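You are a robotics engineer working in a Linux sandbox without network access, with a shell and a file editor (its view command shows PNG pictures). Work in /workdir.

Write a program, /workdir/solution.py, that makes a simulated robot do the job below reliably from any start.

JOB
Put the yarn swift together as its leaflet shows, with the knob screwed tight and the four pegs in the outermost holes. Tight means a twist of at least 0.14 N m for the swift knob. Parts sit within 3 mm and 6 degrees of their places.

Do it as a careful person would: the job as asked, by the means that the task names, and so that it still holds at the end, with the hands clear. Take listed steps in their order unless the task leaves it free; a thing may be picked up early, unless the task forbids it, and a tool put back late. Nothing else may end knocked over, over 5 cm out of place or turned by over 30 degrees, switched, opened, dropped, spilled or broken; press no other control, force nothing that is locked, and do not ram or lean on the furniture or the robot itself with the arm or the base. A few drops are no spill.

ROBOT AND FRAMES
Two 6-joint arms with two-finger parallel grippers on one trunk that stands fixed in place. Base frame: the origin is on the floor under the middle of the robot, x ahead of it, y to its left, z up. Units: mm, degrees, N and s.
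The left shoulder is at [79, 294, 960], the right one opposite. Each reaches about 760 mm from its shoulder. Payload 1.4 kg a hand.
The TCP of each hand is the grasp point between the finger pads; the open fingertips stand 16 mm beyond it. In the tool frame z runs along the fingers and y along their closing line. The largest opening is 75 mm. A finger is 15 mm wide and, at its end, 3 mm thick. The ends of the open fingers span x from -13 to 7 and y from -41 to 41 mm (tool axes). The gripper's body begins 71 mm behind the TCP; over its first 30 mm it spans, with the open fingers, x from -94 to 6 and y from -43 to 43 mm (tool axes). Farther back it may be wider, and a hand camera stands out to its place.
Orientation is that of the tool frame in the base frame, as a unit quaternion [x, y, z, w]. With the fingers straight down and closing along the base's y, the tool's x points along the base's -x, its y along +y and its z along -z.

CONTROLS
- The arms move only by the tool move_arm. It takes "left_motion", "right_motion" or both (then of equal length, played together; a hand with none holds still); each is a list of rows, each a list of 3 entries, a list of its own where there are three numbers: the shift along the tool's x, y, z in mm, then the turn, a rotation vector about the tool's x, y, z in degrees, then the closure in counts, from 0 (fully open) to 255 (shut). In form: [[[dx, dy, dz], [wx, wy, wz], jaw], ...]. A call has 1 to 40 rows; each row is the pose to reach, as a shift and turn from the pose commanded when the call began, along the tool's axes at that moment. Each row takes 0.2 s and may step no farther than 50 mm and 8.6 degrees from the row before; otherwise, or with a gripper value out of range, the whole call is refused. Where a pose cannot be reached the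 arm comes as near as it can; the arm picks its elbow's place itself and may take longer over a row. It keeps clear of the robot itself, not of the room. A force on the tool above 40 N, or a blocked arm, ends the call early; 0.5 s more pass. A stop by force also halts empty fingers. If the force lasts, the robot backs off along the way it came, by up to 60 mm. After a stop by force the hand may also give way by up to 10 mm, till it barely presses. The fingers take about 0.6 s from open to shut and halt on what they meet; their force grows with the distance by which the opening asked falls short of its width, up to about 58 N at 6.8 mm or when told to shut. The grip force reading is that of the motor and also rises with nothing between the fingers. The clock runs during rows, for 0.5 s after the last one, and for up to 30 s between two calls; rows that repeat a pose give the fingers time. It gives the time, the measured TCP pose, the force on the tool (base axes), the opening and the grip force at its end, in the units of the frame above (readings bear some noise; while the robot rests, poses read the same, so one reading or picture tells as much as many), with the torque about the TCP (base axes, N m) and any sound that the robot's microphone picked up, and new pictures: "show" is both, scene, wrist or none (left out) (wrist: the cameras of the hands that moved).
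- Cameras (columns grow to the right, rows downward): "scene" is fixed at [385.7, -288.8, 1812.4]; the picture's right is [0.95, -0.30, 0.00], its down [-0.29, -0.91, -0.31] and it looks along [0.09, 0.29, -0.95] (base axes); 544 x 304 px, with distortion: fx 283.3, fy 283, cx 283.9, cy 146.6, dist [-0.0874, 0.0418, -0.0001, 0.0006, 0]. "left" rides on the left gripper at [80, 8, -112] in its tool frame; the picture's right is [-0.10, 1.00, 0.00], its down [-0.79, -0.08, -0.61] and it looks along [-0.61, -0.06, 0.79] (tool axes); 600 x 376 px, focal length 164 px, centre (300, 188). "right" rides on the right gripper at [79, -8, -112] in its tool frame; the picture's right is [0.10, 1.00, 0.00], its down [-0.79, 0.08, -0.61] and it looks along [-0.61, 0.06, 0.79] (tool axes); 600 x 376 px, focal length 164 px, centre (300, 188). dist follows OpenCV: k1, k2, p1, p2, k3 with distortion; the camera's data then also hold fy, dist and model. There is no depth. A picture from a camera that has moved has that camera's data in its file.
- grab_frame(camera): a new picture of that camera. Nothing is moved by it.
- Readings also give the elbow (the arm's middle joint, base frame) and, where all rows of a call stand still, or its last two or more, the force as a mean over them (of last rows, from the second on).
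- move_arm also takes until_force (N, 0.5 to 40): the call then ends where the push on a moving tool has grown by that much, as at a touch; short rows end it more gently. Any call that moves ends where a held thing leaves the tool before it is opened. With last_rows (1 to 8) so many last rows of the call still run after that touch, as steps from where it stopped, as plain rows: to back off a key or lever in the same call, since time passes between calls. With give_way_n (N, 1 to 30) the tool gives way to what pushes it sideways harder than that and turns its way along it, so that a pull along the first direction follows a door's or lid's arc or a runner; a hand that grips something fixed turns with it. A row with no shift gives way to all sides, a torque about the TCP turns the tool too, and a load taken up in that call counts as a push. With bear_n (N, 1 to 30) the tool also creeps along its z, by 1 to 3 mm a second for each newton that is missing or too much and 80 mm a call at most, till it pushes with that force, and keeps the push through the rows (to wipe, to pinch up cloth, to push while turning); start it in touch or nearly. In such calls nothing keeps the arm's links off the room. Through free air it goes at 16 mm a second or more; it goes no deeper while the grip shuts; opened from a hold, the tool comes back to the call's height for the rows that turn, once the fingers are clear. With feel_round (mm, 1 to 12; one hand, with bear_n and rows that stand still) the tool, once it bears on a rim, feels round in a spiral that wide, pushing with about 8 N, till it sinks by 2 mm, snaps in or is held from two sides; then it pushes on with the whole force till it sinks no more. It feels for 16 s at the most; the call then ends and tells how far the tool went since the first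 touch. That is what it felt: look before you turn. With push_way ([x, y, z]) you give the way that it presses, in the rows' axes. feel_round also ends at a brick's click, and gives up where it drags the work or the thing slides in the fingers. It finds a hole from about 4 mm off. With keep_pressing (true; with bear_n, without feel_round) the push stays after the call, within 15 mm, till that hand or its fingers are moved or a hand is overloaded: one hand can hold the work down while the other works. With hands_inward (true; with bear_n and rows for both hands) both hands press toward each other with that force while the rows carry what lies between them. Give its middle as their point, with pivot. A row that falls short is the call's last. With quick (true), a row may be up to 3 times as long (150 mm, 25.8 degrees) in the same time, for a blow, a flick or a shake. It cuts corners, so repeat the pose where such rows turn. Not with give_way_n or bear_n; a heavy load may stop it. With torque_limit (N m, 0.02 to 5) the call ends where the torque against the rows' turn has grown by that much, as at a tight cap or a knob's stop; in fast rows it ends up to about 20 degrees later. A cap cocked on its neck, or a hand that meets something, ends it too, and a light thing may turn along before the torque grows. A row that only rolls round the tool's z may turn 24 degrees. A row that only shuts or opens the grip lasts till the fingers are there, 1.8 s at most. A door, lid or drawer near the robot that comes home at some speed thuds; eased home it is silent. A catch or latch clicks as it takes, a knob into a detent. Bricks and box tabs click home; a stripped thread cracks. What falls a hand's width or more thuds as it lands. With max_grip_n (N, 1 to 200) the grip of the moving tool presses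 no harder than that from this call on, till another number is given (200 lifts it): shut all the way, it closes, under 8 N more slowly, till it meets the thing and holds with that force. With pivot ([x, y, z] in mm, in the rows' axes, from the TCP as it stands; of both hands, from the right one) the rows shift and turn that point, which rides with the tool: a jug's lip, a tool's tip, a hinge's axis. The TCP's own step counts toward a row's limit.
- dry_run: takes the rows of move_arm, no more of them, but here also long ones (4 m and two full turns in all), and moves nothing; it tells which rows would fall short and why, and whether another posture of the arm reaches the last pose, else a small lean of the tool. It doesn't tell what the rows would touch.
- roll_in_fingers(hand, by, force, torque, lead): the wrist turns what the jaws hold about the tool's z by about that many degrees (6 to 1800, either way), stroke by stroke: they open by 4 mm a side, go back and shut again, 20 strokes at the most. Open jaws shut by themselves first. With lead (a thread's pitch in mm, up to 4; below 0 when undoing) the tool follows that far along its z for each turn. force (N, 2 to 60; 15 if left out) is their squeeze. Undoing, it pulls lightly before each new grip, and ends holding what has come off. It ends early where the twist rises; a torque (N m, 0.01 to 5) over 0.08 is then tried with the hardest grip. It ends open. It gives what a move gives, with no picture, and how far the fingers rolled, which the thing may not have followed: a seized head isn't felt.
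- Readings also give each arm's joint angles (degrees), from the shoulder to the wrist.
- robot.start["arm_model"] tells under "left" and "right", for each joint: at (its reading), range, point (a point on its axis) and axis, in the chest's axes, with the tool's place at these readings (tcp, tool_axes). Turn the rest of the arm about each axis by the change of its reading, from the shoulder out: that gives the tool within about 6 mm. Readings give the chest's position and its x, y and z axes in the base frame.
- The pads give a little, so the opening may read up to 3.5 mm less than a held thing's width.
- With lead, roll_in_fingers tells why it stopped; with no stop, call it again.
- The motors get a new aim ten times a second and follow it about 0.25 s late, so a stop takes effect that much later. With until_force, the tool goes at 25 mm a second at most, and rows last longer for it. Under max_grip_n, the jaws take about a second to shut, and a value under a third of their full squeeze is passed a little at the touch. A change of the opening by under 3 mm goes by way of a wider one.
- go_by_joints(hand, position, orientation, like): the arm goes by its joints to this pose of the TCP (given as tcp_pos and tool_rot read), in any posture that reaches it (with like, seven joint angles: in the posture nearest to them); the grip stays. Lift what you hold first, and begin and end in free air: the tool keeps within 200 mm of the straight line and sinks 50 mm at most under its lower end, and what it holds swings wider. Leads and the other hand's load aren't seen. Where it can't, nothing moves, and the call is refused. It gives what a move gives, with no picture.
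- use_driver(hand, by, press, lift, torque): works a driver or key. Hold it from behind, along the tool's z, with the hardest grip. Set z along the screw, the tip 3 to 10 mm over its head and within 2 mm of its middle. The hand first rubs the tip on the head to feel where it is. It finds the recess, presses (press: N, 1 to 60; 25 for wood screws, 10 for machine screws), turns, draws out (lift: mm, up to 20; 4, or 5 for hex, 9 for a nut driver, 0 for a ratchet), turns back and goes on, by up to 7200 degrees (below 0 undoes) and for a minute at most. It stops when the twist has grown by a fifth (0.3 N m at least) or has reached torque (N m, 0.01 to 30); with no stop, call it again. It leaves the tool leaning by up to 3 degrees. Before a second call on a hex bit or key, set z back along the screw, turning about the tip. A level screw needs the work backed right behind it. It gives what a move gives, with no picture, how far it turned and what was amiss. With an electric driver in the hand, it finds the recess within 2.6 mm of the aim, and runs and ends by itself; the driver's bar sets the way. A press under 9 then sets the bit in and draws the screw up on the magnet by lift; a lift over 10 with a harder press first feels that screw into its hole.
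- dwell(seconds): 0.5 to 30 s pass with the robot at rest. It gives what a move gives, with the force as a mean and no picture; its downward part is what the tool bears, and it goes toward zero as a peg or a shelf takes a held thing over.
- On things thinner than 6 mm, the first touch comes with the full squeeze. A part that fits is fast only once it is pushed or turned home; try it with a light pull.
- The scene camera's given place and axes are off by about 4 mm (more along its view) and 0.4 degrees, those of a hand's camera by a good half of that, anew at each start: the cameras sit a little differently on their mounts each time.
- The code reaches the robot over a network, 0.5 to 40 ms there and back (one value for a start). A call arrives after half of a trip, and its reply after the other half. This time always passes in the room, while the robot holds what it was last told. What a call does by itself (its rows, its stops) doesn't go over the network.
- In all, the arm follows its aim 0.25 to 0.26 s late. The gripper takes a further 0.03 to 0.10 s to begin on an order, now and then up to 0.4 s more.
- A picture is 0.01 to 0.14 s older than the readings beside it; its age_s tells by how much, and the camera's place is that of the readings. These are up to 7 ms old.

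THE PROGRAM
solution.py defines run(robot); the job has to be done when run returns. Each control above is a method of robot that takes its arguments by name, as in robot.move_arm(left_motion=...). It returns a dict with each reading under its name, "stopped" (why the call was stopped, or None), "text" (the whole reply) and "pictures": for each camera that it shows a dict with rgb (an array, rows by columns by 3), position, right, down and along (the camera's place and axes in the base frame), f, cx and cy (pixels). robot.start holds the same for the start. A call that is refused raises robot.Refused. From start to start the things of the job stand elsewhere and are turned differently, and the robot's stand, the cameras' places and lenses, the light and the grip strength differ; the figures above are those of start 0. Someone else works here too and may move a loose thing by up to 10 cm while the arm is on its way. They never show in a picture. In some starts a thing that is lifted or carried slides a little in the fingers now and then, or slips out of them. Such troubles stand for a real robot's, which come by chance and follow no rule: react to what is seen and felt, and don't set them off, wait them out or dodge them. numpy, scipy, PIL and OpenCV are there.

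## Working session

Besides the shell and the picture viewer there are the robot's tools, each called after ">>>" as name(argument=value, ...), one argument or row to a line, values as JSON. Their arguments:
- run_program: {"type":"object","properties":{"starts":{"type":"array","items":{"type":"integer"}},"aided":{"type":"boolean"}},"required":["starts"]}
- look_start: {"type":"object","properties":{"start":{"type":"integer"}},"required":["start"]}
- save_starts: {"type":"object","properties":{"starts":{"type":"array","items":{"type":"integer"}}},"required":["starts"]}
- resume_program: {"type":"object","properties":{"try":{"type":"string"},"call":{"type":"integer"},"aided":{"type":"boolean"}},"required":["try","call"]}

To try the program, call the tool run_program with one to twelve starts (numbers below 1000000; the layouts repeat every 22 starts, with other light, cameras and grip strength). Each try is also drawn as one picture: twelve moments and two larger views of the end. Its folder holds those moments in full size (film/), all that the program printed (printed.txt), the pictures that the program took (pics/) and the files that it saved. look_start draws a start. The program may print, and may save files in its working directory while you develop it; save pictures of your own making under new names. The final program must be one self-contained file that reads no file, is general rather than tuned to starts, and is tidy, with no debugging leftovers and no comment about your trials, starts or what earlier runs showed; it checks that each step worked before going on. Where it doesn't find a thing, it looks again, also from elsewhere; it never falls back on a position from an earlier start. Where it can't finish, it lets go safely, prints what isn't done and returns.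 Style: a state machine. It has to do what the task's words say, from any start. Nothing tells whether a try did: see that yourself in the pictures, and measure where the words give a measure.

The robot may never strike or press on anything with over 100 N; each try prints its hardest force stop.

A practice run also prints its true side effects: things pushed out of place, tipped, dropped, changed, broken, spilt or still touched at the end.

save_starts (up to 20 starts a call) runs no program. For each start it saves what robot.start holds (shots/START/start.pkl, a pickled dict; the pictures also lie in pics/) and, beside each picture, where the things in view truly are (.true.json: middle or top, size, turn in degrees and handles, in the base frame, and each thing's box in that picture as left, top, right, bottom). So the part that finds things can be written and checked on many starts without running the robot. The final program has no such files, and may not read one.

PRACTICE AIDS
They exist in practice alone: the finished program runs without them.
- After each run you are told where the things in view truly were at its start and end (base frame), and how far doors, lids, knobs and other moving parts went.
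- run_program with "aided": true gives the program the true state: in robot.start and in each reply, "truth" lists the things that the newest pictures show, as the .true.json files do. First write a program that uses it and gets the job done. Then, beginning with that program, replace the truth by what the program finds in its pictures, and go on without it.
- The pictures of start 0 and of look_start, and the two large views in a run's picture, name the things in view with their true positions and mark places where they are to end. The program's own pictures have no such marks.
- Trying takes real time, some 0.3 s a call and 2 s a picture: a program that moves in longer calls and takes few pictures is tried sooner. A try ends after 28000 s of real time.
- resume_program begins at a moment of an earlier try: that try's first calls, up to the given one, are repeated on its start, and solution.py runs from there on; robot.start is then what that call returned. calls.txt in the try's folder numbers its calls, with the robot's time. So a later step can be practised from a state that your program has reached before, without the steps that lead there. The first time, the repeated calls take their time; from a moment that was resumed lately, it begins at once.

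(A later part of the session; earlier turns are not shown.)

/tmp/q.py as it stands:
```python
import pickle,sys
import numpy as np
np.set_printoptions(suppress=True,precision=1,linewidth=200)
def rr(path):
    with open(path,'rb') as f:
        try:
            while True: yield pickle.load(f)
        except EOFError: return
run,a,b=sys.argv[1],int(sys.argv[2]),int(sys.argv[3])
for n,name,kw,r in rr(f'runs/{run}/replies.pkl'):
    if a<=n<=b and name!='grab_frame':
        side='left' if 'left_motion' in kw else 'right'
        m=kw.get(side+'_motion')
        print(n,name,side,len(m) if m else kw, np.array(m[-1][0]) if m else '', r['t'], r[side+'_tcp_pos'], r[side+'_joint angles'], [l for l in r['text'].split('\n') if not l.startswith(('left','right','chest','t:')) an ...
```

```bash
cd /workdir && awk '/== .* fetch washer/{f=1} f' runs/050_start73/log.txt | grep -v twist | grep -v tighten | cut -c1-200 | sed -n '1,200p'
```

```text
== 263 t422.0 fetch washer
 263   planned washer r c 0.4 off  -1 z19 pitch 24 roll  0 seat11
 265 r pick      0.87 [ 362. -296.  805.] F[ 1. -0.  2.] w42.8 washer 0.56/30 [ 366.5 -296.6  753.5] y-0.1 t17.7
 267 r pick      0.87 [ 361. -293.  781.] F[ 0. -0.  3.] w42.8 washer 0.55/32 [ 366.5 -296.6  753.6] y-0.1 t18.5
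 269 r pick      0.86 [ 361. -292.  766.] F[ 0. -1.  1.] w42.8 washer 0.46/33 [ 366.5 -296.5  753.5] y-0.1 t19.0
 271 r pick      0.88 [ 360. -292.  765.] F[0. 0. 2.] w28.2 washer 0.44/23 [ 366.1 -296.4  753.5] y-0.0 t19.2
== 271 t434.4 insert washer
 274 r hover     0.92 [467.  19. 872.] F[-3. -4. -1.] w28.2 washer 0.54/20 [469.3  22.7 859.3] y118.7 t0.4 miss[ 0.4  0.1 -0.3][-0.2 -0.3 44.3]
 276 r hover     0.93 [467.  19. 858.] F[1. 1. 1.] w28.2 washer 0.55/21 [469.2  22.9 845.4] y119.0 t0.1 miss[ 0.1  0.  -0.1][-0.5 -0.1 30.4]
 279   let_down 12.5 [-0.3  0.3 14.6] F[2.3 0.4 2. ]
 280 r sink      0.92 [467.  19. 842.] F[2. 0. 2.] w28.2 washer 0.54/23 [469.2  22.1 829.7] y119.0 t0.5 miss[-0.4 -0.3 -0.1][ 0.3 -0.6 14.7]
 281   let_down -3 [ 0.2 -0.1 14. ] F[1.8 1.1 7.9]
 282 r sink      0.92 [467.  19. 842.] F[2. 1. 8.] w28.2 washer 0.49/23 [469.7  22.6 829.1] y119.0 t0.3 miss[-0.1 -0.3 -0.2][ 0.6 -0.  14.1]
 283   wiggle [-1.7  0.8 13.6] F[0.3 0.7 3.5]
 284   let_down -3 [-2.1 -0.1 14.1] F[2.  2.9 5.2]
 285 r sink      0.91 [467.  18. 841.] F[2. 3. 5.] w28.2 washer 0.43/23 [469.6  21.5 828.9] y119.2 t0.2 miss[-0.  -0.2  0. ][ 0.7 -0.6 13.9]
 286   wiggle [-0.7  1.1 13.8] F[1.8 1.5 2.7]
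 287   let_down -3 [-0.7  0.4 13.4] F[-1.7 -0.9  5.4]
 288 r sink      0.91 [467.  18. 841.] F[-2. -1.  5.] w28.2 washer 0.46/23 [469.8  21.6 828.7] y119.1 t0.1 miss[ 0.1  0.  -0.1][ 0.8 -0.5 13.7]
 290 r hover     0.93 [466.  17. 851.] F[ 0.  0. -0.] w28.2 washer 0.59/23 [468.   20.5 838. ] y119.1 t1.3 miss[ 1.3  0.3 -0.1][ 0.6 -2.7 23. ]
 292 r hover     0.93 [469.  18. 859.] F[-4. -2. -1.] w28.2 washer 0.47/23 [470.3  20.4 846.5] y119.0 t0.0 miss[ 0.  -0.  -0.2][ 2.2 -1.2 31.5]
 294 r hover     0.93 [468.  21. 856.] F[-1. -3.  0.] w28.2 washer 0.54/23 [470.2  23.6 842.7] y119.2 t0.1 miss[ 0.  -0.   0.1][-0.2  1.  27.7]
 296   let_down 12.5 [ 1.3 -2.6 23.8] F[3.  1.5 5. ]
 297 r sink      0.93 [470.  22. 852.] F[3. 2. 5.] w28.2 washer 0.58/23 [471.6  24.9 838.8] y119.2 t1.0 miss[ 0.9 -0.3  0. ][ 0.1  2.8 23.8]
 298   feel [-1.3  0.7 21.2] F[-3.  -2.1  0.3]
 299   let_down 12.5 [-1.  -0.  14.8] F[0.3 0.4 2.6]
 300 r sink      0.94 [468.  20. 843.] F[0. 0. 3.] w28.2 washer 0.50/23 [469.6  22.4 830.1] y119.2 t0.5 miss[-0.4 -0.3  0. ][ 0.1 -0.4 15.1]
 301   let_down -3 [-0.3 -0.  14.6] F[1.7 2.3 7.1]
 302 r sink      0.92 [468.  20. 842.] F[2. 2. 7.] w28.2 washer 0.50/23 [469.8  22.6 829.7] y119.2 t0.3 miss[ 0.  -0.3  0. ][ 0.3 -0.1 14.7]
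 303   wiggle [-0.7  1.3 14.3] F[0.2 0.2 2.6]
 304   let_down -3 [-0.5  0.6 13.8] F[2.5 3.3 7.3]
 305 r sink      0.93 [468.  19. 841.] F[2. 3. 7.] w28.2 washer 0.47/22 [469.5  21.9 828.8] y119.2 t0.3 miss[-0.2 -0.3 -0.1][ 0.6 -1.1 13.8]
 306   wiggle [-0.6  1.4 14.3] F[1.5 2.1 2.9]
 307   let_down -3 [-0.4  1.  13.6] F[-1.8 -2.4  5.4]
 308 r sink      0.93 [467.  19. 841.] F[-2. -2.  5.] w28.2 washer 0.44/22 [469.3  22.1 828.7] y119.3 t0.5 miss[ 0.1 -0.5  0.1][ 0.5 -1.2 13.7]
 310 r hover     0.93 [467.  18. 853.] F[-0. -1. -3.] w28.2 washer 0.51/23 [469.1  21.3 840. ] y119.3 t0.5 miss[-0.5 -0.1  0.1][ 0.7 -1.9 25. ]
 312 r hover     0.92 [470.  21. 861.] F[-0. -0. -1.] w28.2 washer 0.44/20 [471.7  24.  849.1] y119.3 t0.5 miss[ 0.5 -0.2  0.2][ 1.   1.6 34.1]
 314 r hover     0.93 [469.  21. 855.] F[1. 0. 1.] w28.2 washer 0.48/23 [470.4  23.8 842.8] y119.1 t0.5 miss[ 0.5  0.  -0. ][ 0.4  0.4 27.8]
 317   let_down 12.5 [-0.9  0.5 14.4] F[-0.8 -1.9  2.9]
 318 r sink      0.93 [468.  20. 842.] F[-1. -2.  3.] w28.2 washer 0.52/23 [469.8  23.2 829.9] y119.1 t0.4 miss[-0.3 -0.3 -0.1][ 0.2 -0.3 14.9]
 319   let_down -3 [-0.1 -0.  14.7] F[0.8 0.8 5.6]
 320 r sink      0.93 [468.  21. 842.] F[1. 1. 6.] w28.2 washer 0.51/23 [470.1  23.4 829.9] y119.0 t0.5 miss[-0.3 -0.3 -0.1][ 0.2 -0.1 14.9]
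 321   wiggle [-0.9  1.2 14. ] F[-0.7 -0.5  2.9]
 322   let_down -3 [-1.3  0.5 14.3] F[1.9 2.2 7. ]
 323 r sink      0.93 [468.  20. 842.] F[2. 2. 7.] w28.2 washer 0.48/23 [469.7  22.5 828.9] y119.0 t0.3 miss[-0.3 -0.2 -0.2][ 0.5 -1.1 13.9]
 324   wiggle [-0.8  1.4 14.2] F[-1.3 -0.9  1.8]
 325   let_down -3 [-1.1  0.6 13.8] F[0.2 1.4 4.9]
 326 r sink      0.93 [468.  20. 842.] F[0. 1. 5.] w28.2 washer 0.45/23 [469.8  22.3 829. ] y119.3 t0.2 miss[-0.1 -0.1  0. ][ 0.5 -1.2 14. ]
 328 r hover     0.94 [467.  19. 854.] F[-2. -1. -2.] w28.2 washer 0.49/23 [469.1  22.2 841. ] y119.2 t0.6 miss[-0.6  0.1  0.1][ 0.1 -1.8 26. ]
 330 r hover     0.92 [469.  21. 859.] F[ 1.  0. -1.] w28.2 washer 0.46/21 [471.2  23.9 846.3] y119.3 t0.1 miss[0.1 0.1 0.1][ 0.4  0.9 31.3]
 333   let_down 12.5 [ 0.2  1.9 14. ] F[ 0.5 -0.1  3.9]
 334 r sink      0.92 [468.  20. 842.] F[ 0. -0.  4.] w28.2 washer 0.48/23 [469.3  22.5 829.1] y119.1 t0.2 miss[-0.2 -0.1 -0.2][ 0.4 -1.6 14.1]
 335   let_down -3 [-0.5  0.5 13.8] F[2.7 0.9 7.5]
 336 r sink      0.92 [468.  20. 842.] F[3. 1. 8.] w28.2 washer 0.44/23 [469.8  23.1 828.8] y119.1 t0.2 miss[ 0.  -0.2 -0.2][ 0.4 -1.  13.8]
 337   wiggle [-0.8  1.8 13.7] F[-0.9  0.7  3.5]
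 338   let_down -3 [-1.5  0.7 13.8] F[-0.5  1.4  7. ]
 339 r sink      0.93 [468.  20. 842.] F[-0.  1.  7.] w28.2 washer 0.44/22 [470.   22.7 828.8] y119.1 t0.4 miss[-0.3 -0.2 -0.1][ 0.5 -1.1 13.8]
 340   wiggle [-0.7  1.4 14.3] F[4.9 4.  2.1]
 341   let_down -3 [-0.6  0.8 14. ] F[3.1 3.6 6.6]
 342 r sink      0.92 [468.  20. 842.] F[3. 4. 7.] w28.2 washer 0.46/23 [470.   22.9 828.8] y119.3 t0.2 miss[-0.  -0.2  0.1][ 0.5 -1.1 13.8]
!! 342 washer/insert: the washer does not go down the bolt ['thread']
== 342 t561.5 recover washer
== 342 t561.5 insert washer
 344 r hover     0.93 [468.  19. 852.] F[-0.  0. -2.] w28.2 washer 0.47/23 [469.6  22.  839. ] y119.4 t0.6 miss[-0.6  0.1  0.1][ 0.5 -2.  24. ]
 346 r hover     0.93 [469.  21. 861.] F[ 2.  2. -1.] w28.2 washer 0.39/21 [471.1  23.8 848.6] y119.3 t0.1 miss[-0.1 -0.1  0.2][ 0.7  0.3 33.6]
 348 r hover     0.92 [469.  20. 855.] F[4. 2. 1.] w28.2 washer 0.48/23 [471.   23.3 842.3] y119.3 t0.2 miss[ 0.2 -0.1  0.1][ 0.7  0.1 27.3]
 351   let_down 12.5 [-0.3  1.2 14.3] F[-3.5 -3.2  1.4]
 352 r sink      0.93 [468.  20. 842.] F[-4. -3.  1.] w28.2 washer 0.42/23 [469.7  22.7 829.1] y118.9 t0.1 miss[-0.1  0.  -0.3][ 0.4 -1.6 14.1]
 353   let_down -3 [-0.2  1.1 13.8] F[-2.5 -2.   4.7]
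 354 r sink      0.92 [468.  20. 842.] F[-2. -2.  5.] w28.2 washer 0.43/23 [469.9  23.3 829. ] y119.0 t0.1 miss[-0.1 -0.  -0.3][ 0.4 -1.3 14. ]
 355   wiggle [-1.   1.4 14. ] F[-4.8 -2.2  3.6]
 356   let_down -3 [-0.9  0.7 14.2] F[1.8 1.8 7.1]
 357 r sink      0.92 [468.  20. 842.] F[2. 2. 7.] w28.2 washer 0.48/22 [470.2  23.2 828.8] y119.1 t0.3 miss[-0.1 -0.3 -0.1][ 0.5 -1.2 13.8]
 358   wiggle [-1.3  1.3 14.2] F[2.2 2.1 3.6]
 359   let_down -3 [-1.4  0.7 13.7] F[2.7 2.7 8.4]
 360 r sink      0.92 [469.  20. 842.] F[3. 3. 8.] w28.2 washer 0.45/22 [470.4  23.1 828.8] y119.2 t0.4 miss[-0.1 -0.3 -0. ][ 0.5 -1.1 13.8]
 362 r hover     0.94 [468.  20. 851.] F[ 4.  4. -1.] w28.2 washer 0.52/23 [469.3  22.3 838.8] y119.2 t0.6 miss[-0.6 -0.2  0.1][ 0.5 -2.5 23.8]
 364 r hover     0.92 [469.  21. 859.] F[-1. -1. -2.] w28.2 washer 0.39/20 [470.5  24.  846.4] y119.4 t0.1 miss[-0.1  0.   0.2][-0.2 -0.2 31.4]
 367   let_down 12.5 [-0.1  0.7 14.8] F[ 0.  -0.5  2.5]
 368 r sink      0.92 [469.  20. 842.] F[ 0. -0.  2.] w28.2 washer 0.45/23 [470.4  23.3 829.7] y118.9 t0.2 miss[-0.1  0.1 -0.3][ 0.3 -0.9 14.7]
 369   let_down -3 [-0.1  0.7 14.2] F[0.7 1.  5.1]
 370 r sink      0.93 [469.  21. 842.] F[1. 1. 5.] w28.2 washer 0.49/23 [470.7  23.7 829.4] y118.8 t0.0 miss[-0.   0.  -0.4][ 0.4 -0.6 14.4]
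 371   wiggle [-0.9  1.3 14.2] F[1.5 2.1 4.4]
 372   let_down -3 [-0.8  0.5 14.2] F[0.6 0.5 5.6]
 373 r sink      0.93 [469.  21. 842.] F[1. 0. 6.] w28.2 washer 0.48/22 [470.5  23.4 828.9] y119.0 t0.3 miss[ 0.  -0.3 -0.2][ 0.5 -1.1 13.9]
 374   wiggle [-0.9  1.4 14.1] F[-1.   0.3  3.2]
 375   let_down -3 [-0.9  0.7 13.9] F[-2.2  0.1  3.8]
 376 r sink      0.92 [469.  21. 842.] F[-2.  0.  4.] w28.2 washer 0.44/22 [470.6  23.4 828.9] y119.2 t0.3 miss[-0.1 -0.3 -0. ][ 0.5 -1.2 13.9]
 378 r hover     0.94 [468.  20. 852.] F[ 0. -0. -2.] w28.2 washer 0.49/23 [469.9  22.5 839.6] y119.2 t0.7 miss[-0.7 -0.1  0. ][ 0.6 -2.4 24.6]
 380 r hover     0.93 [469.  21. 859.] F[-1.  0. -1.] w28.2 washer 0.43/21 [470.8  24.1 846.8] y119.2 t0.2 miss[-0.2  0.1  0.1][ 0.  -0.4 31.8]
 383   let_down 12.5 [ 0.2  1.4 14.5] F[-3.1 -2.2  1.5]
 384 r sink      0.93 [469.  21. 842.] F[-3. -2.  2.] w28.2 washer 0.51/23 [470.3  23.5 829.2] y119.1 t0.2 miss[-0.2 -0.1 -0.1][ 0.4 -1.5 14.2]
 385   let_down -3 [-0.6  0.8 13.9] F[-0.2 -0.6  6.6]
 386 r sink      0.92 [469.  21. 842.] F[-0. -1.  7.] w28.2 washer 0.45/23 [470.6  23.8 828.8] y119.0 t0.2 miss[ 0.  -0.2 -0.2][ 0.4 -1.  13.8]
 387   wiggle [-1.1  1.4 13.6] F[-2.9 -1.1  3.8]
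 388   let_down -3 [-0.6  0.8 13.8] F[-0.1  0.3  7.1]
 389 r sink      0.92 [469.  21. 842.] F[-0.  0.  7.] w28.2 washer 0.47/22 [470.8  23.8 828.8] y119.1 t0.5 miss[-0.2 -0.5 -0.1][ 0.5 -1.2 13.8]
 390   wiggle [-1.4  1.4 14.5] F[1.8 1.5 2. ]
 391   let_down -3 [-1.3  0.6 13.9] F[0.1 0.6 5.6]
 392 r sink      0.93 [469.  21. 842.] F[0. 1. 6.] w28.2 washer 0.43/22 [471.   23.7 828.9] y119.2 t0.4 miss[-0.  -0.4 -0. ][ 0.5 -1.1 13.9]
 394 r hover     0.93 [468.  20. 851.] F[ 0.  1. -2.] w28.2 washer 0.49/24 [469.7  22.6 837.9] y119.1 t0.6 miss[-0.6 -0.2  0. ][ 0.4 -2.8 22.9]
 396 r hover     0.93 [469.  22. 860.] F[ 0.  1. -2.] w28.2 washer 0.37/19 [470.7  24.6 848. ] y119.3 t0.3 miss[-0.2  0.1  0.2][-0.4 -0.6 33. ]
 398 r hover     0.92 [471.  23. 857.] F[2. 2. 1.] w28.2 washer 0.37/20 [472.4  26.1 844.6] y119.2 t0.5 miss[ 0.5  0.  -0. ][-0.2  1.7 29.6]
 400 r hover     0.93 [470.  22. 854.] F[-2. -1.  1.] w28.2 washer 0.48/23 [471.4  25.1 841.1] y119.1 t0.3 miss[ 0.3 -0.  -0.1][-0.1  0.1 26.1]
 402   let_down 12.5 [-0.3  1.3 14.3] F[-1.   0.7  2. ]
 403 r sink      0.93 [469.  21. 842.] F[-1.  1.  2.] w28.2 washer 0.51/23 [470.9  24.  829.5] y119.1 t0.4 miss[-0.4  0.  -0.1][ 0.4 -1.2 14.5]
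 404   let_down -3 [-0.5  0.3 13.9] F[1.7 1.8 7.5]
 405 r sink      0.93 [469.  22. 842.] F[2. 2. 8.] w28.2 washer 0.47/24 [471.2  24.4 828.9] y119.0 t0.1 miss[-0.  -0.  -0.2][ 0.5 -0.7 13.9]
 406   wiggle [-1.1  1.4 13.8] F[-2.9 -1.4  3.2]
 407   let_down -3 [-1.3  0.7 13.9] F[1.2 2.1 7.1]
 408 r sink      0.93 [470.  21. 842.] F[1. 2. 7.] w28.2 washer 0.46/22 [471.3  23.9 828.9] y119.1 t0.4 miss[-0.4 -0.2 -0.1][ 0.6 -1.1 13.9]
 409   wiggle [-0.5  1.3 14.4] F[2.3 2.1 3.6]
 410   let_down -3 [-0.8  0.7 13.6] F[2.1 2.5 7.7]
 411 r sink      0.93 [470.  21. 842.] F[2. 2. 8.] w28.2 washer 0.46/22 [471.4  24.1 828.7] y119.1 t0.4 miss[-0.  -0.4 -0.1][ 0.6 -1.  13.7]
!! 411 washer/insert: the washer does not go down the bolt ['thread']
== 411 t673.0 recover washer
== 412 t675.0 verify washer
 413 r verify    0.93 [471.  22. 837.] F[1. 2. 2.] w39.1 washer 0.97/25 [472.   25.2 814.8] y119.2 t0.1
== 414 t676.6 fetch knob
 414   planned knob r c 0.3 off  -3 z19 pitch 24 roll  0 seat 6
 416 r pick      0.90 [ 555. -295.  816.] F[0. 0. 1.] w46.2 knob 0.90/30 [ 557.8 -294.9  759. ] y0.0 t0.0
 418 r pick      0.92 [ 554. -295.  793.] F[-1. -0.  1.] w46.2 knob 0.94/31 [ 557.8 -294.9  759. ] y0.0 t0.0
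 420 r pick      0.86 [ 555. -295.  768.] F[ 0. -0.  1.] w46.2 knob 0.92/32 [ 557.8 -295.   759. ] y0.0 t0.0
 422 r pick      0.90 [ 555. -296.  767.] F[-1.  0.  3.] w30.7 knob 0.94/19 [ 557.5 -295.4  759. ] y0.0 t0.0
== 422 t689.1 insert knob
 425 r hover     0.93 [471.  23. 871.] F[-4. -3. -1.] w30.7 knob 0.68/18 [471.5  25.6 862.3] y67.1 t0.6 miss[ 0.5  0.3 23. ][-0.6 -0.3 31.3]
 427 r hover     0.92 [470.  24. 857.] F[-3. -2.  0.] w30.7 knob 0.69/19 [471.   26.3 848.7] y67.3 t0.2 miss[ 0.1  0.1 23.1][-1.2 -0.3 17.7]
 429 r height    0.92 [471.  24. 850.] F[0. 0. 6.] w30.7 knob 0.71/17 [471.8  26.3 841.6] y67.3 t0.1 miss[ 0.1  0.  23.3][-1.   0.5 10.6]
 431 r height    0.93 [472.  24. 850.] F[-3. -2.  2.] w30.7 knob 0.74/17 [472.4  26.2 841.6] y67.3 t0.5 miss[ 0.5  0.  23.3][-0.8  1.  10.6]
 433 r height    0.92 [472.  24. 850.] F[-2. -1.  2.] w30.7 knob 0.69/18 [472.9  26.5 841.6] y67.3 t0.4 miss[ 0.4  0.  23.2][-0.4  1.4 10.6]
 435 r height    0.91 [471.  22. 847.] F[-1. -1.  2.] w30.7 knob 0.37/17 [471.5  24.4 839. ] y67.1 t0.1 miss[-0.  -0.1 23.1][ 0.1 -0.5  8. ]
 437 r height    0.90 [469.  25. 846.] F[-4. -5.  4.] w30.7 knob 0.60/17 [471.9  25.3 838.3] y-2.2 t0.4 miss[ -0.2  -0.3 -46.3][ 0.1 -0.   7.3]
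 439 r height    0.89 [468.  24. 847.] F[-2. -2. -5.] w30.7 knob 0.65/17 [471.1  24.4 838.8] y-2.3 t0.6 miss[ -0.4  -0.5 -46.5][-0.2 -0.2  7.8]
== 441 t730.7 verify knob
 442 r verify    0.90 [468.  25. 846.] F[ 2.  2. -0.] w41.5 knob 0.70/30 [470.8  23.8 837.6] y44.1 t0.0
== 560 t987.2 fetch peg1
 560   planned peg l c 0.1 off   0 z90 pitch 35 roll  0 seat22
 562 l pick      0.89 [472. 204. 928.] F[ 2. -2.  1.] w29.1 peg 0.67/41 [471.9 205.2 816. ] y-90.1 t0.7
 564 l pick      0.89 [473. 206. 903.] F[-0.  0.  2.] w29.1 peg 0.80/45 [471.9 205.3 816. ] y-90.0 t0.7
 566 l pick      0.89 [472. 206. 844.] F[1. 1. 1.] w29.1 peg 0.91/54 [472.  205.2 816. ] y-90.0 t0.7
 568 l pick      0.89 [470. 205. 842.] F[-0.  0.  1.] w29.1 peg 0.88/53 [472.1 205.3 816. ] y-90.0 t0.7
 570 l pick      0.89 [470. 204. 842.] F[1. 1. 2.] w13.6 peg 0.97/28 [472.2 204.7 816. ] y-90.1 t0.7
== 570 t1002.4 insert peg1
 573 l hover     0.90 [517. 218. 920.] F[-4.  1. -1.] w13.6 peg 1.00/30 [518.6 217.6 893.6] y-135.0 t0.8 miss[-0.   0.5 -0.1][ 0.6 -1.9 36.4]
 575 l hover     0.90 [519. 219. 910.] F[0. 0. 1.] w13.6 peg 1.00/29 [520.8 218.5 883.8] y-135.0 t0.4 miss[ 0.   0.1 -0.2][-0.3  0.3 26.4]
 578 l measure   0.90 [520. 219. 892.] F[ 1. -0.  0.] w13.6 lower 0.96/160 [470.2  25.3 800.3] y-104.5 t0.4 miss[-0.1 -0.2 -0.4][0.2 1.4 8.5]
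 580 l measure   0.90 [520. 219. 881.] F[ 1. -0.  1.] w13.6 lower 0.97/155 [470.4  25.4 800.3] y-104.4 t0.2 miss[-0.3  0.  -0.4][ 0.4  0.9 -1.7]
== 581 t1021.1 verify peg1
 582 l verify    0.91 [519. 219. 880.] F[1. 1. 1.] w25.7 peg 1.00/54 [520.3 218.8 857. ] y-134.4 t0.1
== 583 t1023.4 fetch peg2
 583   planned peg l c 0.2 off   0 z90 pitch 35 roll  0 seat53
 585 l pick      0.95 [473. 254. 926.] F[0. 1. 1.] w29.8 peg 0.94/42 [473.1 255.5 816. ] y-90.1 t0.1
 587 l pick      0.94 [474. 254. 903.] F[-3.  1.  1.] w29.8 peg 0.95/46 [473.1 255.7 816. ] y-90.1 t0.1
 589 l pick      0.96 [473. 256. 844.] F[-1. -1.  2.] w29.8 peg 1.00/54 [473.2 255.8 816. ] y-90.0 t0.1
 591 l pick      0.96 [473. 256. 843.] F[-0. -0.  2.] w13.6 peg 1.00/30 [473.  255.4 816. ] y-90.1 t0.1
== 591 t1035.3 insert peg2
 594 l hover     0.92 [278.  78. 923.] F[ 1. -1. -0.] w13.6 peg 0.78/23 [277.1  77.2 895.6] y-120.1 t0.2 miss[ 0.3 -0.1  0.2][ 0.1 -0.1 39.2]
 596 l hover     0.93 [277.  78. 907.] F[2. 1. 1.] w13.6 peg 0.82/23 [276.9  77.1 879.7] y-120.3 t0.3 miss[-0.3 -0.1  0.1][ 0.4 -0.3 23.7]
 599 l measure   0.94 [278.  77. 894.] F[ 2. -2.  0.] w13.6 upper 0.85/75 [470.4  23.9 800.7] y165.2 t0.2 miss[ 0.4 -0.1 -0.7][-0.6 -0.7 11. ]
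 601 l measure   0.95 [277.  76. 880.] F[0. 0. 1.] w13.6 upper 0.75/45 [470.3  23.8 800.7] y165.2 t1.3 miss[-0.2 -1.3 -0.2][ 0.6 -0.4  0.7]
== 602 t1054.3 verify peg2
 603 l verify    0.94 [277.  76. 880.] F[1. 0. 1.] w25.4 peg 0.92/44 [276.9  74.9 855.4] y-119.7 t0.4
== 604 t1056.6 fetch peg3
 604   planned peg l c 0.5 off   1 z90 pitch 40 roll  0 seat18
 606 l pick      0.97 [473. 305. 926.] F[-3.  0. -0.] w29.4 peg 0.93/48 [472.9 305.8 816. ] y-90.0 t0.3
 608 l pick      0.97 [473. 306. 905.] F[ 0. -1.  2.] w29.4 peg 0.96/50 [472.7 305.8 816. ] y-90.0 t0.3
 610 l pick      0.97 [473. 306. 843.] F[0. 0. 1.] w29.4 peg 0.99/58 [472.6 305.9 816. ] y-90.0 t0.3
 612 l pick      0.97 [473. 306. 843.] F[ 0. -1.  3.] w13.9 peg 0.97/32 [472.6 305.7 816. ] y-90.1 t0.3
== 612 t1068.4 insert peg3
 616 l hover     0.95 [ 421. -170.  918.] F[ 4. -5.  1.] w13.9 peg 0.98/36 [ 421.3 -169.5  891.4] y165.8 t0.7 miss[-0.8  0.6  0.5][-1.   1.8 35.1]
 618 l hover     0.96 [ 419. -169.  908.] F[ 3. -4.  1.] w13.9 peg 0.96/36 [ 418.8 -168.7  881.8] y165.5 t0.5 miss[-0.2  0.3  0.1][-0.8 -0.3 25.4]
 621 l measure   0.93 [ 418. -168.  894.] F[-2.  4. -1.] w13.9 lower 0.92/76 [469.9  23.9 800.3] y-104.7 t0.6 miss[-0.  -0.2 -0.2][-0.7 -0.3 10.7]
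 623 l measure   0.97 [ 420. -170.  883.] F[-1.  2. -0.] w13.9 lower 0.95/80 [469.8  24.3 800.3] y-104.4 t0.1 miss[ 0.5 -0.  -0.2][ 0.5  0.4 -0.1]
== 624 t1094.0 verify peg3
 625 l verify    0.98 [ 420. -170.  883.] F[-2.  4.  0.] w25.7 peg 1.00/59 [ 420.  -169.2  857. ] y165.6 t0.2
== 626 t1096.2 fetch peg4
 626   planned peg l c 2.7 off   1 z89 pitch 60 roll  0 seat 2
 628 l pick      0.96 [471. 354. 926.] F[-0.  0.  2.] w29.8 peg 0.95/44 [472.9 355.9 816. ] y-90.1 t0.1
 630 l pick      0.91 [473. 355. 904.] F[ 0. -1.  0.] w29.8 peg 0.94/61 [472.9 355.9 816. ] y-90.1 t0.1
 632 l pick      0.96 [473. 356. 842.] F[1. 0. 1.] w29.8 peg 1.00/66 [472.8 356.1 816. ] y-90.0 t0.1
 634 l pick      0.89 [473. 355. 842.] F[-0. -1.  2.] w14.6 peg 1.00/42 [473.7 355.1 816. ] y-90.1 t0.1
== 634 t1110.5 insert peg4
 637 l hover     0.80 [664. -23. 922.] F[-4.  3. -0.] w14.6 peg 0.98/49 [664.1 -23.3 896.8] y-163.4 t0.9 miss[-0.3 -0.8  1. ][ 0.1 -3.9 39.8]
 639 l hover     0.85 [661. -25. 904.] F[ 5. -2.  1.] w14.6 peg 1.00/49 [661.8 -25.9 877.9] y-164.2 t0.6 miss[-0.1 -0.6  0.3][ 1.5 -0.6 21. ]
 641 l hover     0.87 [661. -26. 902.] F[ 3. -2. -0.] w14.6 peg 1.00/49 [661.3 -26.3 876. ] y-164.4 t0.6 miss[-0.3 -0.5  0.2][ 1.8 -0.8 19.2]
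 643 l hover     0.86 [661. -27. 904.] F[ 4. -2.  1.] w14.6 peg 1.00/49 [662.1 -28.2 878. ] y-164.9 t0.3 miss[ 0.   0.3 -0.4][ 0.1  2.1 21.3]
 645 l hover     0.89 [661. -26. 902.] F[-2.  2.  0.] w14.6 peg 1.00/49 [662.1 -27.1 876.6] y-164.9 t0.1 miss[ 0.  -0.  -0.4][ 0.4  1.4 19.9]
 649 l measure   0.93 [663. -24. 886.] F[ 5. -3. -1.] w14.6 upper 0.82/58 [469.2  24.5 800.7] y165.8 t0.2 miss[-0.2 -0.7  0. ][ 0.7 -0.5  4. ]
 651 l measure   0.90 [662. -24. 882.] F[ 5. -2. -0.] w14.6 upper 0.76/57 [469.3  24.3 800.7] y165.7 t0.2 miss[-0.   0.3  0.2][-0.3 -0.4  0.2]
== 652 t1136.0 verify peg4
 653 l verify    0.93 [662. -24. 882.] F[ 3. -2. -0.] w25.7 peg 1.00/67 [663.2 -24.5 856.6] y-164.2 t0.0
== 654 t1138.2 inspect inspection
 656 l turn_arms 0.94 [394.  43. 853.] F[ 0. -1.  1.] w45.6 lower 0.95/145 [469.3  24.8 800.3] y-104.4 t0.1
 658 l turn_arms 0.92 [394.  43. 832.] F[-0.  0.  1.] w45.6 lower 0.95/134 [469.1  24.8 800.3] y-104.4 t0.1
 665 l turn_arms 0.76 [417.  81. 845.] F[-0. -0. -2.] w44.0 lower 0.86/133 [470.   24.9 800.3] y-128.7 t0.1
 665   turn_arms -32 skew -7.7
 667 l turn_arms 0.86 [404. -59. 856.] F[ 1. -0.  0.] w45.9 lower 0.88/69 [469.8  23.9 800.3] y-113.9 t0.1
 669 l turn_arms 0.76 [428. -75. 832.] F[-2.  2.  0.] w45.9 lower 0.84/79 [470.   24.2 800.3] y-115.1 t0.1
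 676 l turn_arms 0.79 [411. -65. 845.] F[-0.  0. -2.] w44.0 lower 0.59/71 [470.2  23.2 800.3] y-119.4 t0.2
 676   turn_arms -8 skew -0.3
```

```bash
cd /workdir && awk '/== 654/{f=1} f' runs/050_start73/log.txt | cut -c1-200 | sed -n '1,30p'; python /tmp/q.py 050_start73 654 680 2>&1 | cut -c1-250 | head -40
```

```text
== 654 t1138.2 inspect inspection
 656 l turn_arms 0.94 [394.  43. 853.] F[ 0. -1.  1.] w45.6 lower 0.95/145 [469.3  24.8 800.3] y-104.4 t0.1
 658 l turn_arms 0.92 [394.  43. 832.] F[-0.  0.  1.] w45.6 lower 0.95/134 [469.1  24.8 800.3] y-104.4 t0.1
 665 l turn_arms 0.76 [417.  81. 845.] F[-0. -0. -2.] w44.0 lower 0.86/133 [470.   24.9 800.3] y-128.7 t0.1
 665   turn_arms -32 skew -7.7
 667 l turn_arms 0.86 [404. -59. 856.] F[ 1. -0.  0.] w45.9 lower 0.88/69 [469.8  23.9 800.3] y-113.9 t0.1
 669 l turn_arms 0.76 [428. -75. 832.] F[-2.  2.  0.] w45.9 lower 0.84/79 [470.   24.2 800.3] y-115.1 t0.1
 676 l turn_arms 0.79 [411. -65. 845.] F[-0.  0. -2.] w44.0 lower 0.59/71 [470.2  23.2 800.3] y-119.4 t0.2
 676   turn_arms -8 skew -0.3
 678 l overlook  0.87 [414. 307. 970.] F[ 5. -0.  1.] w75.0
 680 l overlook  0.82 [433. 208. 947.] F[ 4. -1.  1.] w75.0
 683 r overlook  0.79 [ 412. -275.  970.] F[-4. -1. -1.] w74.7
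 685 r overlook  0.71 [ 430. -172.  947.] F[1. 1. 1.] w74.7
!! 685 inspection/inspect: the arms do not lie over the feet []
== 685 t1202.2 recover inspection
 686   back_off TEXT ['heard: thud']
== 687 t1206.8 inspect inspection
 690 l turn_arms 0.85 [400.  57. 853.] F[-6.  6. -1.] w45.9 lower 0.97/141 [469.9  24.  800.3] y-116.2 t0.1
 692 l turn_arms 0.83 [400.  57. 832.] F[0. 0. 1.] w45.9 lower 0.93/131 [469.9  24.1 800.3] y-116.2 t0.2
 699 l turn_arms 0.81 [418.  82. 848.] F[-1. -0. -1.] w44.0 lower 0.80/143 [469.2  24.3 800.3] y-137.7 t0.3
 699   turn_arms -23 skew 1.2
 701 l overlook  0.85 [412. 306. 971.] F[ 4. -1.  1.] w75.0
 703 l overlook  0.87 [433. 208. 948.] F[ 3. -0.  1.] w75.0
 706 r overlook  0.77 [ 412. -274.  971.] F[-4. -2. -1.] w74.7
 708 r overlook  0.78 [ 432. -171.  946.] F[4. 1. 0.] w74.7
!! 708 inspection/inspect: the peg3 does not show in its place []
== 708 t1246.1 recover inspection
== 708 t1246.1 inspect inspection
 711 l overlook  0.84 [412. 307. 968.] F[-4. -1. -1.] w75.0
 713 l overlook  0.87 [433. 208. 947.] F[ 4. -1.  1.] w75.0
654 move_arm left 7 [-63.   -0.1 -29. ] 1138.2 [660.1, -29.9, 968.9] [28.4, 54.0, 0.0, 50.7, 10.3, 88.5, 0.5] [] {'stopped': None}
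655 move_arm left 28 [ 232.4  -77.1 -186.7] 1144.6 [391.2, 31.0, 855.0] [36.4, 44.8, 0.0, 70.6, 61.4, 89.0, 23.2] [] {'stopped': None}
657 move_arm left 7 [ 0.4  2.6 21.4] 1147.0 [392.3, 31.9, 833.4] [36.2, 46.2, 0.0, 73.1, 57.5, 88.9, 22.8] [] {'stopped': None}
659 move_arm left 6 [ 0.5  2.1 17.8] 1149.0 [392.0, 32.5, 816.5] [36.0, 47.5, 0.0, 74.9, 54.5, 88.4, 22.4] [] {'stopped': None}
660 move_arm left 4 [-0.  0.  0.] 1150.6 [391.3, 33.2, 814.2] [36.0, 47.8, 0.0, 74.9, 54.5, 88.4, 22.4] [] {'stopped': None}
661 move_arm left 12 [-17.6  42.2  -9.4] 1153.5 [414.2, 70.4, 814.4] [33.7, 47.2, 0.0, 75.6, 54.1, 88.6, -11.8] [] {'stopped': None}
662 move_arm left 5 [0. 0. 0.] 1155.2 [415.1, 71.0, 814.2] [33.7, 47.3, 0.0, 75.6, 54.0, 88.9, -12.2] [] {'stopped': None}
663 move_arm left 4 [0. 0. 0.] 1156.8 [415.3, 70.6, 814.2] [33.7, 47.3, 0.0, 75.6, 53.9, 88.9, -12.2] [] {'stopped': None}
664 move_arm left 5 [ -4.4   0.6 -41.3] 1158.3 [415.3, 71.3, 847.5] [33.6, 45.1, 0.0, 71.6, 60.4, 88.9, -12.2] [] {'stopped': None}
666 move_arm left 27 [ -89.8 -116.9    2.4] 1166.3 [399.9, -72.7, 862.5] [45.3, 53.0, 0.0, 53.6, 67.0, 68.7, -82.2] [] {'stopped': None}
668 move_arm left 9 [22.6 28.2 24.8] 1169.2 [426.4, -86.2, 838.3] [44.5, 60.1, 0.0, 46.1, 62.5, 70.1, -67.4] [] {'stopped': None}
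670 move_arm left 6 [ 3.2 -4.  11. ] 1171.4 [423.1, -82.7, 816.2] [44.4, 60.3, 0.0, 50.5, 58.9, 69.5, -68.4] [] {'stopped': None}
671 move_arm left 4 [0. 0. 0.] 1172.9 [422.0, -82.8, 816.0] [44.3, 60.3, 0.0, 50.7, 59.0, 69.2, -68.7] [] {'stopped': None}
672 move_arm left 5 [ -7.3 -15.5  -3.1] 1174.5 [410.5, -79.3, 818.9] [44.9, 57.2, 0.0, 55.8, 58.6, 68.6, -76.4] [] {'stopped': None}
673 move_arm left 5 [0. 0. 0.] 1176.4 [408.5, -79.1, 818.8] [45.1, 57.2, 0.0, 55.8, 59.0, 68.5, -76.3] [] {'stopped': None}
674 move_arm left 4 [0. 0. 0.] 1178.0 [408.4, -79.2, 818.9] [45.1, 57.2, 0.0, 55.8, 59.0, 68.5, -76.4] [] {'stopped': None}
675 move_arm left 5 [-13.4   2.7 -35.5] 1179.5 [407.3, -77.6, 851.9] [45.0, 55.6, 0.0, 51.2, 65.4, 68.5, -76.5] [] {'stopped': None}
677 move_arm left 36 [ 253.5 -199.4 -242.6] 1188.6 [413.5, 304.9, 970.2] [1.2, 24.7, 0.0, 76.2, 76.0, 89.4, -18.2] [] {'stopped': None}
679 move_arm left 11 [-51.4 -97.6  21.5] 1191.8 [432.8, 200.9, 950.6] [12.9, 15.2, 0.0, 94.0, 52.2, 76.0, -39.4] [] {'stopped': None}
```

```bash
cd /workdir && awk '/== .* screw_down/{f=1} f' runs/050_start82/log.txt | grep -v twist | grep -v ' tighten ' | cut -c1-200 | sed -n '1,95p'
```

```text
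== 339 t523.6 screw_down tightening
== 458 t778.1 fetch peg1
 458   planned peg l c 0.2 off   0 z90 pitch 35 roll  0 seat57
 460 l pick      0.87 [475. 217. 926.] F[ 2. -1.  1.] w30.0 peg 0.71/42 [474.5 216.2 816. ] y-90.1 t0.2
 462 l pick      0.87 [474. 218. 904.] F[0. 1. 2.] w30.0 peg 0.70/45 [474.6 216.1 816. ] y-90.1 t0.2
 464 l pick      0.80 [475. 216. 844.] F[0. 0. 1.] w30.0 peg 0.73/54 [474.8 216.1 816. ] y-90.1 t0.2
 466 l pick      0.81 [474. 216. 843.] F[-1.  2.  2.] w13.7 peg 0.59/30 [474.9 216.  816. ] y-90.1 t0.2
== 466 t792.3 insert peg1
 469 l hover     0.86 [ 323. -104.  920.] F[-1.  2.  0.] w13.7 peg 0.97/31 [ 323.2 -104.1  893.8] y179.4 t0.7 miss[ 0.8 -0.3  0.1][-0.7  3.3 37.3]
 471 l hover     0.86 [ 324. -105.  908.] F[0. 1. 1.] w13.7 peg 0.97/31 [ 324.1 -105.4  882. ] y178.9 t0.3 miss[ 0.3 -0.3 -0.4][-1.4  1.1 25.4]
 473 l hover     0.86 [ 326. -103.  902.] F[0. 0. 0.] w13.7 peg 0.96/31 [ 325.7 -103.4  875.3] y179.2 t0.1 miss[ 0.2  0.1 -0. ][ 0.7  1.4 18.7]
 475 l hover     0.85 [ 326. -104.  902.] F[-1.  3. -1.] w13.7 peg 0.97/31 [ 326.1 -104.2  875.6] y179.3 t0.2 miss[ 0.1 -0.1  0.1][ 0.6  0.4 18.9]
 478 l measure   0.84 [ 327. -107.  894.] F[ 0. -2. -1.] w13.7 upper 0.70/117 [469.4  34.2 800.4] y44.2 t0.9 miss[-0.4  1.   0.2][-1.5 -3.6 13.7]
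 480 l measure   0.81 [ 326. -102.  894.] F[-0. -2.  0.] w13.7 upper 0.69/119 [469.4  34.4 800.4] y43.7 t0.5 miss[ 0.1 -0.3  0.7][ 1.  -0.5  8.9]
 482 l measure   0.82 [ 326. -104.  882.] F[1. 0. 1.] w13.7 upper 0.69/119 [469.2  34.1 800.4] y43.8 t0.5 miss[-0.6 -0.4 -0.1][ 0.4 -1.7 -2.3]
== 483 t819.1 verify peg1
 484 l verify    0.82 [ 325. -104.  882.] F[ 1. -1.  2.] w25.5 peg 0.93/55 [ 325.2 -104.1  857.4] y178.9 t0.4
== 485 t821.2 fetch peg2
 485   planned peg l c 0.2 off   0 z90 pitch 35 roll  0 seat21
 487 l pick      0.90 [473. 266. 926.] F[ 3. -1.  1.] w29.6 peg 0.85/41 [475.  266.1 816. ] y-90.1 t0.4
 489 l pick      0.91 [475. 267. 903.] F[ 1. -0.  2.] w29.6 peg 0.88/45 [475.1 266.  816. ] y-90.1 t0.4
 491 l pick      0.92 [475. 266. 844.] F[0. 0. 1.] w29.6 peg 0.81/55 [475.1 266.  816. ] y-90.1 t0.3
 493 l pick      0.91 [474. 266. 842.] F[-1.  1.  1.] w29.6 peg 0.85/54 [475.1 266.2 816. ] y-90.1 t0.3
 495 l pick      0.93 [474. 266. 841.] F[-1.  0.  2.] w13.7 peg 0.95/29 [475.3 266.2 816. ] y-90.1 t0.3
== 495 t835.8 insert peg2
 498 l hover     0.87 [327. 174. 920.] F[ 2. -1. -1.] w13.7 peg 0.74/30 [328.9 174.3 894.7] y-90.3 t1.1 miss[ 0.2 -1.   0.1][ 3.1 -1.8 39. ]
 500 l hover     0.88 [327. 178. 904.] F[ 1. -2.  1.] w13.7 peg 0.98/29 [330.4 178.8 878. ] y-90.5 t1.5 miss[ 1.3 -0.1 -0.2][-0.1  4.  21.9]
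 502 l hover     0.87 [325. 176. 901.] F[-2.  1. -1.] w13.3 peg 0.97/29 [327.9 177.6 875. ] y-90.5 t0.7 miss[ 0.3  0.4 -0.2][-1.7  0.5 18.7]
 504 l hover     0.88 [325. 177. 901.] F[-0. -0. -1.] w13.3 peg 0.96/28 [328.  178.1 875.6] y-90.2 t0.4 miss[-0.   0.3  0.1][-1.5  0.4 19.2]
 506 l hover     0.87 [325. 176. 903.] F[ 1. -2. -1.] w13.3 peg 0.97/29 [328.2 176.4 877.7] y-90.1 t0.1 miss[-0.2 -0.2  0.2][-0.2 -0.4 21.3]
 509 l measure   0.87 [325. 175. 889.] F[-4.  2. -1.] w13.3 lower 0.86/145 [469.4  34.9 800.1] y-45.0 t1.7 miss[-0.1  1.8 -0.5][-0.6 -0.4 13.2]
 511 l measure   0.86 [324. 176. 889.] F[-2.  2. -0.] w13.3 lower 0.85/146 [469.3  34.6 800.1] y-45.1 t1.7 miss[-0.3  2.2  0.1][-1.6 -0.7 13.2]
 513 l measure   0.86 [328. 175. 889.] F[-2.  1. -1.] w13.3 lower 0.83/147 [469.3  35.3 800.1] y-44.9 t1.5 miss[ 0.2  1.7 -0.2][ 2.4  1.6 12.8]
 515 l measure   0.87 [324. 174. 890.] F[-2.  2.  0.] w13.3 lower 0.86/140 [469.3  35.1 800.1] y-44.4 t1.4 miss[ 0.   1.5 -0.8][-0.2  0.3 13. ]
 517 l hover     0.87 [323. 174. 904.] F[ 1.  0. -2.] w13.3 peg 0.93/28 [326.1 175.2 878.5] y-90.1 t0.6 miss[ 0.3 -0.6 -0.6][-0.   0.1 22.2]
 520 l measure   0.86 [323. 175. 890.] F[-2.  2. -0.] w13.3 lower 0.86/143 [469.2  35.5 800.1] y-44.2 t1.4 miss[-0.2  1.6 -0.2][-0.8  0.1 13. ]
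 522 l measure   0.86 [322. 174. 889.] F[-3.  1. -1.] w13.3 lower 0.84/143 [469.2  35.3 800.1] y-44.0 t1.6 miss[ 0.   1.7 -0.2][-0.4  0.1 12.8]
 524 l measure   0.87 [324. 174. 890.] F[-2.  2. -0.] w13.3 lower 0.84/144 [469.2  36.  800.1] y-44.0 t1.4 miss[-0.   1.8  0.1][ 0.8  1.  12.6]
 526 l measure   0.86 [321. 171. 890.] F[-2.  2. -1.] w13.3 lower 0.88/139 [469.1  34.9 800.1] y-43.6 t1.4 miss[ 0.   1.6 -0.4][-0.3 -1.  12.9]
 528 l hover     0.88 [320. 171. 905.] F[-0.  0. -1.] w13.3 peg 0.91/29 [322.9 172.3 878.9] y-89.0 t0.3 miss[ 0.3 -0.2 -0.2][-0.8 -1.6 22.7]
 530 l hover     0.88 [322. 170. 908.] F[-2.  1. -1.] w13.3 peg 0.94/27 [324.6 170.8 882.2] y-88.9 t0.3 miss[-0.1 -0.3 -0.2][ 2.1 -2.3 25.9]
 532 l hover     0.87 [322. 173. 902.] F[ 1. -1.  1.] w13.3 peg 0.92/28 [324.4 173.5 875.9] y-88.8 t0.2 miss[-0.1 -0.2 -0. ][-0.2 -0.3 19.5]
 535 l measure   0.85 [323. 173. 891.] F[-2.  2. -0.] w13.3 lower 0.86/142 [469.1  35.8 800.1] y-43.7 t1.1 miss[ 0.   1.1 -0. ][ 0.6  1.2 12.9]
 537 l measure   0.84 [320. 173. 890.] F[-2.  2. -0.] w13.3 lower 0.86/140 [468.9  34.5 800.1] y-43.6 t1.5 miss[-0.   1.6 -0.2][-1.7  0.2 13. ]
 539 l measure   0.85 [322. 172. 889.] F[-1.  2. -1.] w13.3 lower 0.85/143 [469.2  35.4 800.1] y-43.4 t1.5 miss[-0.2  1.8 -0. ][ 0.5  0.5 12.8]
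 541 l measure   0.85 [319. 170. 890.] F[-1.  2. -0.] w13.3 lower 0.90/140 [469.1  35.6 800.1] y-43.1 t1.3 miss[ 0.4  1.4 -0.3][-0.2 -0.5 12.8]
!! 541 peg2/insert: the peg does not go into its hole ['plug']
== 541 t903.7 recover peg2
== 541 t903.7 insert peg2
 542 l measure   0.85 [319. 170. 890.] F[-1.  2. -0.] w13.3 lower 0.86/140 [469.   35.6 800.1] y-43.0 t1.2 miss[ 0.3  1.4 -0.3][-0.2 -0.5 12.5]
 544 l hover     0.87 [319. 171. 905.] F[-0. -0. -2.] w13.3 peg 0.92/29 [322.1 172.1 879.1] y-88.3 t0.5 miss[ 0.5 -0.3 -0.1][-0.4 -1.1 22.9]
 547 l measure   0.84 [320. 173. 890.] F[-2.  1.  0.] w13.3 lower 0.87/140 [469.   35.6 800.1] y-43.2 t1.5 miss[-0.4  1.5 -0.1][-1.   0.1 13.1]
 549 l measure   0.84 [320. 171. 891.] F[-2.  2. -1.] w13.3 lower 0.88/141 [468.9  35.4 800.1] y-42.9 t1.1 miss[-0.1  1.3 -0.1][-0.2  0.4 12.6]
 551 l measure   0.84 [321. 171. 890.] F[-2.  2. -0.] w13.3 lower 0.86/142 [469.   36.3 800.1] y-42.8 t1.3 miss[-0.1  1.4 -0.1][ 0.7  1.1 12.2]
 553 l measure   0.83 [318. 171. 890.] F[-2.  2.  0.] w13.3 lower 0.84/142 [468.9  35.5 800.1] y-42.7 t1.3 miss[0.4 1.7 0. ][-2.   0.5 12.6]
 555 l hover     0.86 [319. 171. 906.] F[-1. -1. -1.] w13.3 peg 0.94/28 [321.3 172.2 879.9] y-87.7 t0.5 miss[0.5 0.1 0.3][-1.6 -0.3 23.6]
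 557 l hover     0.88 [320. 169. 908.] F[ 0. -1. -2.] w13.3 peg 0.92/29 [322.9 170.4 881.9] y-88.0 t0.1 miss[-0.  -0.2 -0. ][ 1.4 -1.1 25.5]
 559 l hover     0.86 [319. 170. 903.] F[ 1. -1.  1.] w13.3 peg 0.92/28 [322.1 171.3 877.6] y-88.0 t0.3 miss[ 0.1 -0.3 -0.1][ 0.2 -0.6 21.2]
 562 l measure   0.84 [320. 171. 890.] F[-2.  2. -0.] w13.3 lower 0.86/144 [468.9  35.4 800.1] y-42.8 t1.3 miss[-0.3  1.5 -0.1][-0.5  0.6 12.8]
 564 l measure   0.83 [320. 171. 890.] F[-2.  2. -1.] w13.3 lower 0.86/142 [468.9  35.4 800.1] y-42.7 t1.6 miss[0.1 2.  0. ][-0.5  0.9 13. ]
 566 l measure   0.84 [320. 171. 890.] F[-1.  2. -0.] w13.3 lower 0.85/140 [469.   36.2 800.1] y-42.4 t1.3 miss[ 0.   1.6 -0.3][-0.1  1.4 12.4]
 568 l measure   0.83 [317. 168. 890.] F[-2.  2. -1.] w13.3 lower 0.86/139 [468.8  35.3 800.1] y-42.1 t1.3 miss[ 0.3  1.5 -0.3][-0.2 -0.2 12.7]
 570 l hover     0.86 [317. 168. 905.] F[ 0.  1. -1.] w13.3 peg 0.96/29 [319.  169.2 878.9] y-87.3 t0.4 miss[ 0.1  0.3 -0.1][-1.5 -1.5 22.6]
 572 l hover     0.86 [318. 167. 908.] F[ 0. -1. -2.] w13.3 peg 0.93/28 [320.4 168.2 882.2] y-87.3 t0.2 miss[ 0.1 -0.3 -0.2][ 1.2 -1.6 25.9]
 574 l hover     0.86 [319. 170. 904.] F[ 0. -1.  1.] w13.3 peg 0.96/29 [321.7 171.3 878.2] y-87.0 t0.2 miss[-0.  -0.3  0.1][ 0.2  1.4 21.8]
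 576 l hover     0.85 [319. 171. 901.] F[-1.  1.  1.] w13.3 peg 0.97/27 [321.  171.8 875. ] y-87.1 t0.4 miss[-0.2  0.3  0.1][-1.4  1.3 18.5]
 578 l hover     0.84 [317. 168. 901.] F[-1. -1. -1.] w13.3 peg 0.97/28 [319.5 169.4 875. ] y-87.4 t0.3 miss[-0.1  0.2 -0.1][-0.9 -1.2 18.6]
 582 l measure   0.83 [317. 169. 890.] F[-2.  2. -0.] w13.3 lower 0.86/139 [468.8  35.6 800.1] y-41.9 t1.4 miss[-0.1  1.7 -0.4][-0.7  0.6 12.7]
 584 l measure   0.83 [317. 168. 889.] F[-1.  0.  1.] w13.3 lower 0.85/145 [468.8  35.8 800.1] y-41.7 t1.5 miss[-0.2  1.7 -0.1][-0.1  0.3 12.7]
 586 l measure   0.83 [316. 168. 889.] F[-2.  2.  1.] w13.3 lower 0.87/140 [468.9  35.5 800.1] y-41.7 t1.5 miss[-0.1  2.  -0.2][-1.8  0.  12.7]
 588 l measure   0.84 [317. 166. 890.] F[-2.  2. -0.] w13.3 lower 0.86/143 [468.8  35.9 800.1] y-41.5 t1.3 miss[-0.1  1.5 -0.2][ 1.3 -1.1 12.7]
!! 588 peg2/insert: the peg does not go into its hole ['plug']
== 588 t968.0 recover peg2
== 589 t969.9 verify peg2
 590 l verify    0.75 [317. 165. 890.] F[-2.  3. -1.] w25.5 peg 0.00/53 [318.  166.7 856.2] y-86.0 t0.0
 591 l verify    0.78 [317. 165. 890.] F[-2.  3. -1.] w25.5 peg 0.13/40 [315.4 170.5 859.2] y-86.0 t1.9
!! 591 peg2/verify: the peg is not where it was ['sight']
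== 591 t969.9 recover peg2
 595 l overlook  0.84 [415. 314. 969.] F[-2. -1. -2.] w74.9
 597 l overlook  0.80 [433. 215. 948.] F[2. 0. 1.] w74.9
 598 l regain    0.80 [433. 215. 948.] F[2. 0. 1.] w74.9 base 0.80/22 [469.8  34.6 759. ] y-46.5 t0.0
 600 l overlook  0.89 [415. 313. 968.] F[-4. -0. -2.] w74.9
 602 l overlook  0.87 [434. 213. 947.] F[ 3. -1.  2.] w74.9
 603   find peg2 False 
 605 l overlook  0.85 [363. 224. 990.] F[ 1. -0.  0.] w74.9
 606   find peg2 False 
 608 l overlook  0.88 [407. 286. 949.] F[-4.  1. -1.] w74.9
 609   find peg2 False 
 612 r overlook  0.90 [ 413. -267.  970.] F[-4. -0. -1.] w74.9
 613   find peg2 False 
 615 r overlook  0.92 [ 435. -167.  946.] F[4. 1. 1.] w74.9
 616   find peg2 False 
 618 r overlook  0.88 [ 361. -177.  989.] F[-2. -0. -2.] w74.9
 619   find peg2 False 
 621 r overlook  0.88 [ 388. -250.  949.] F[-2. -1. -0.] w74.9
```

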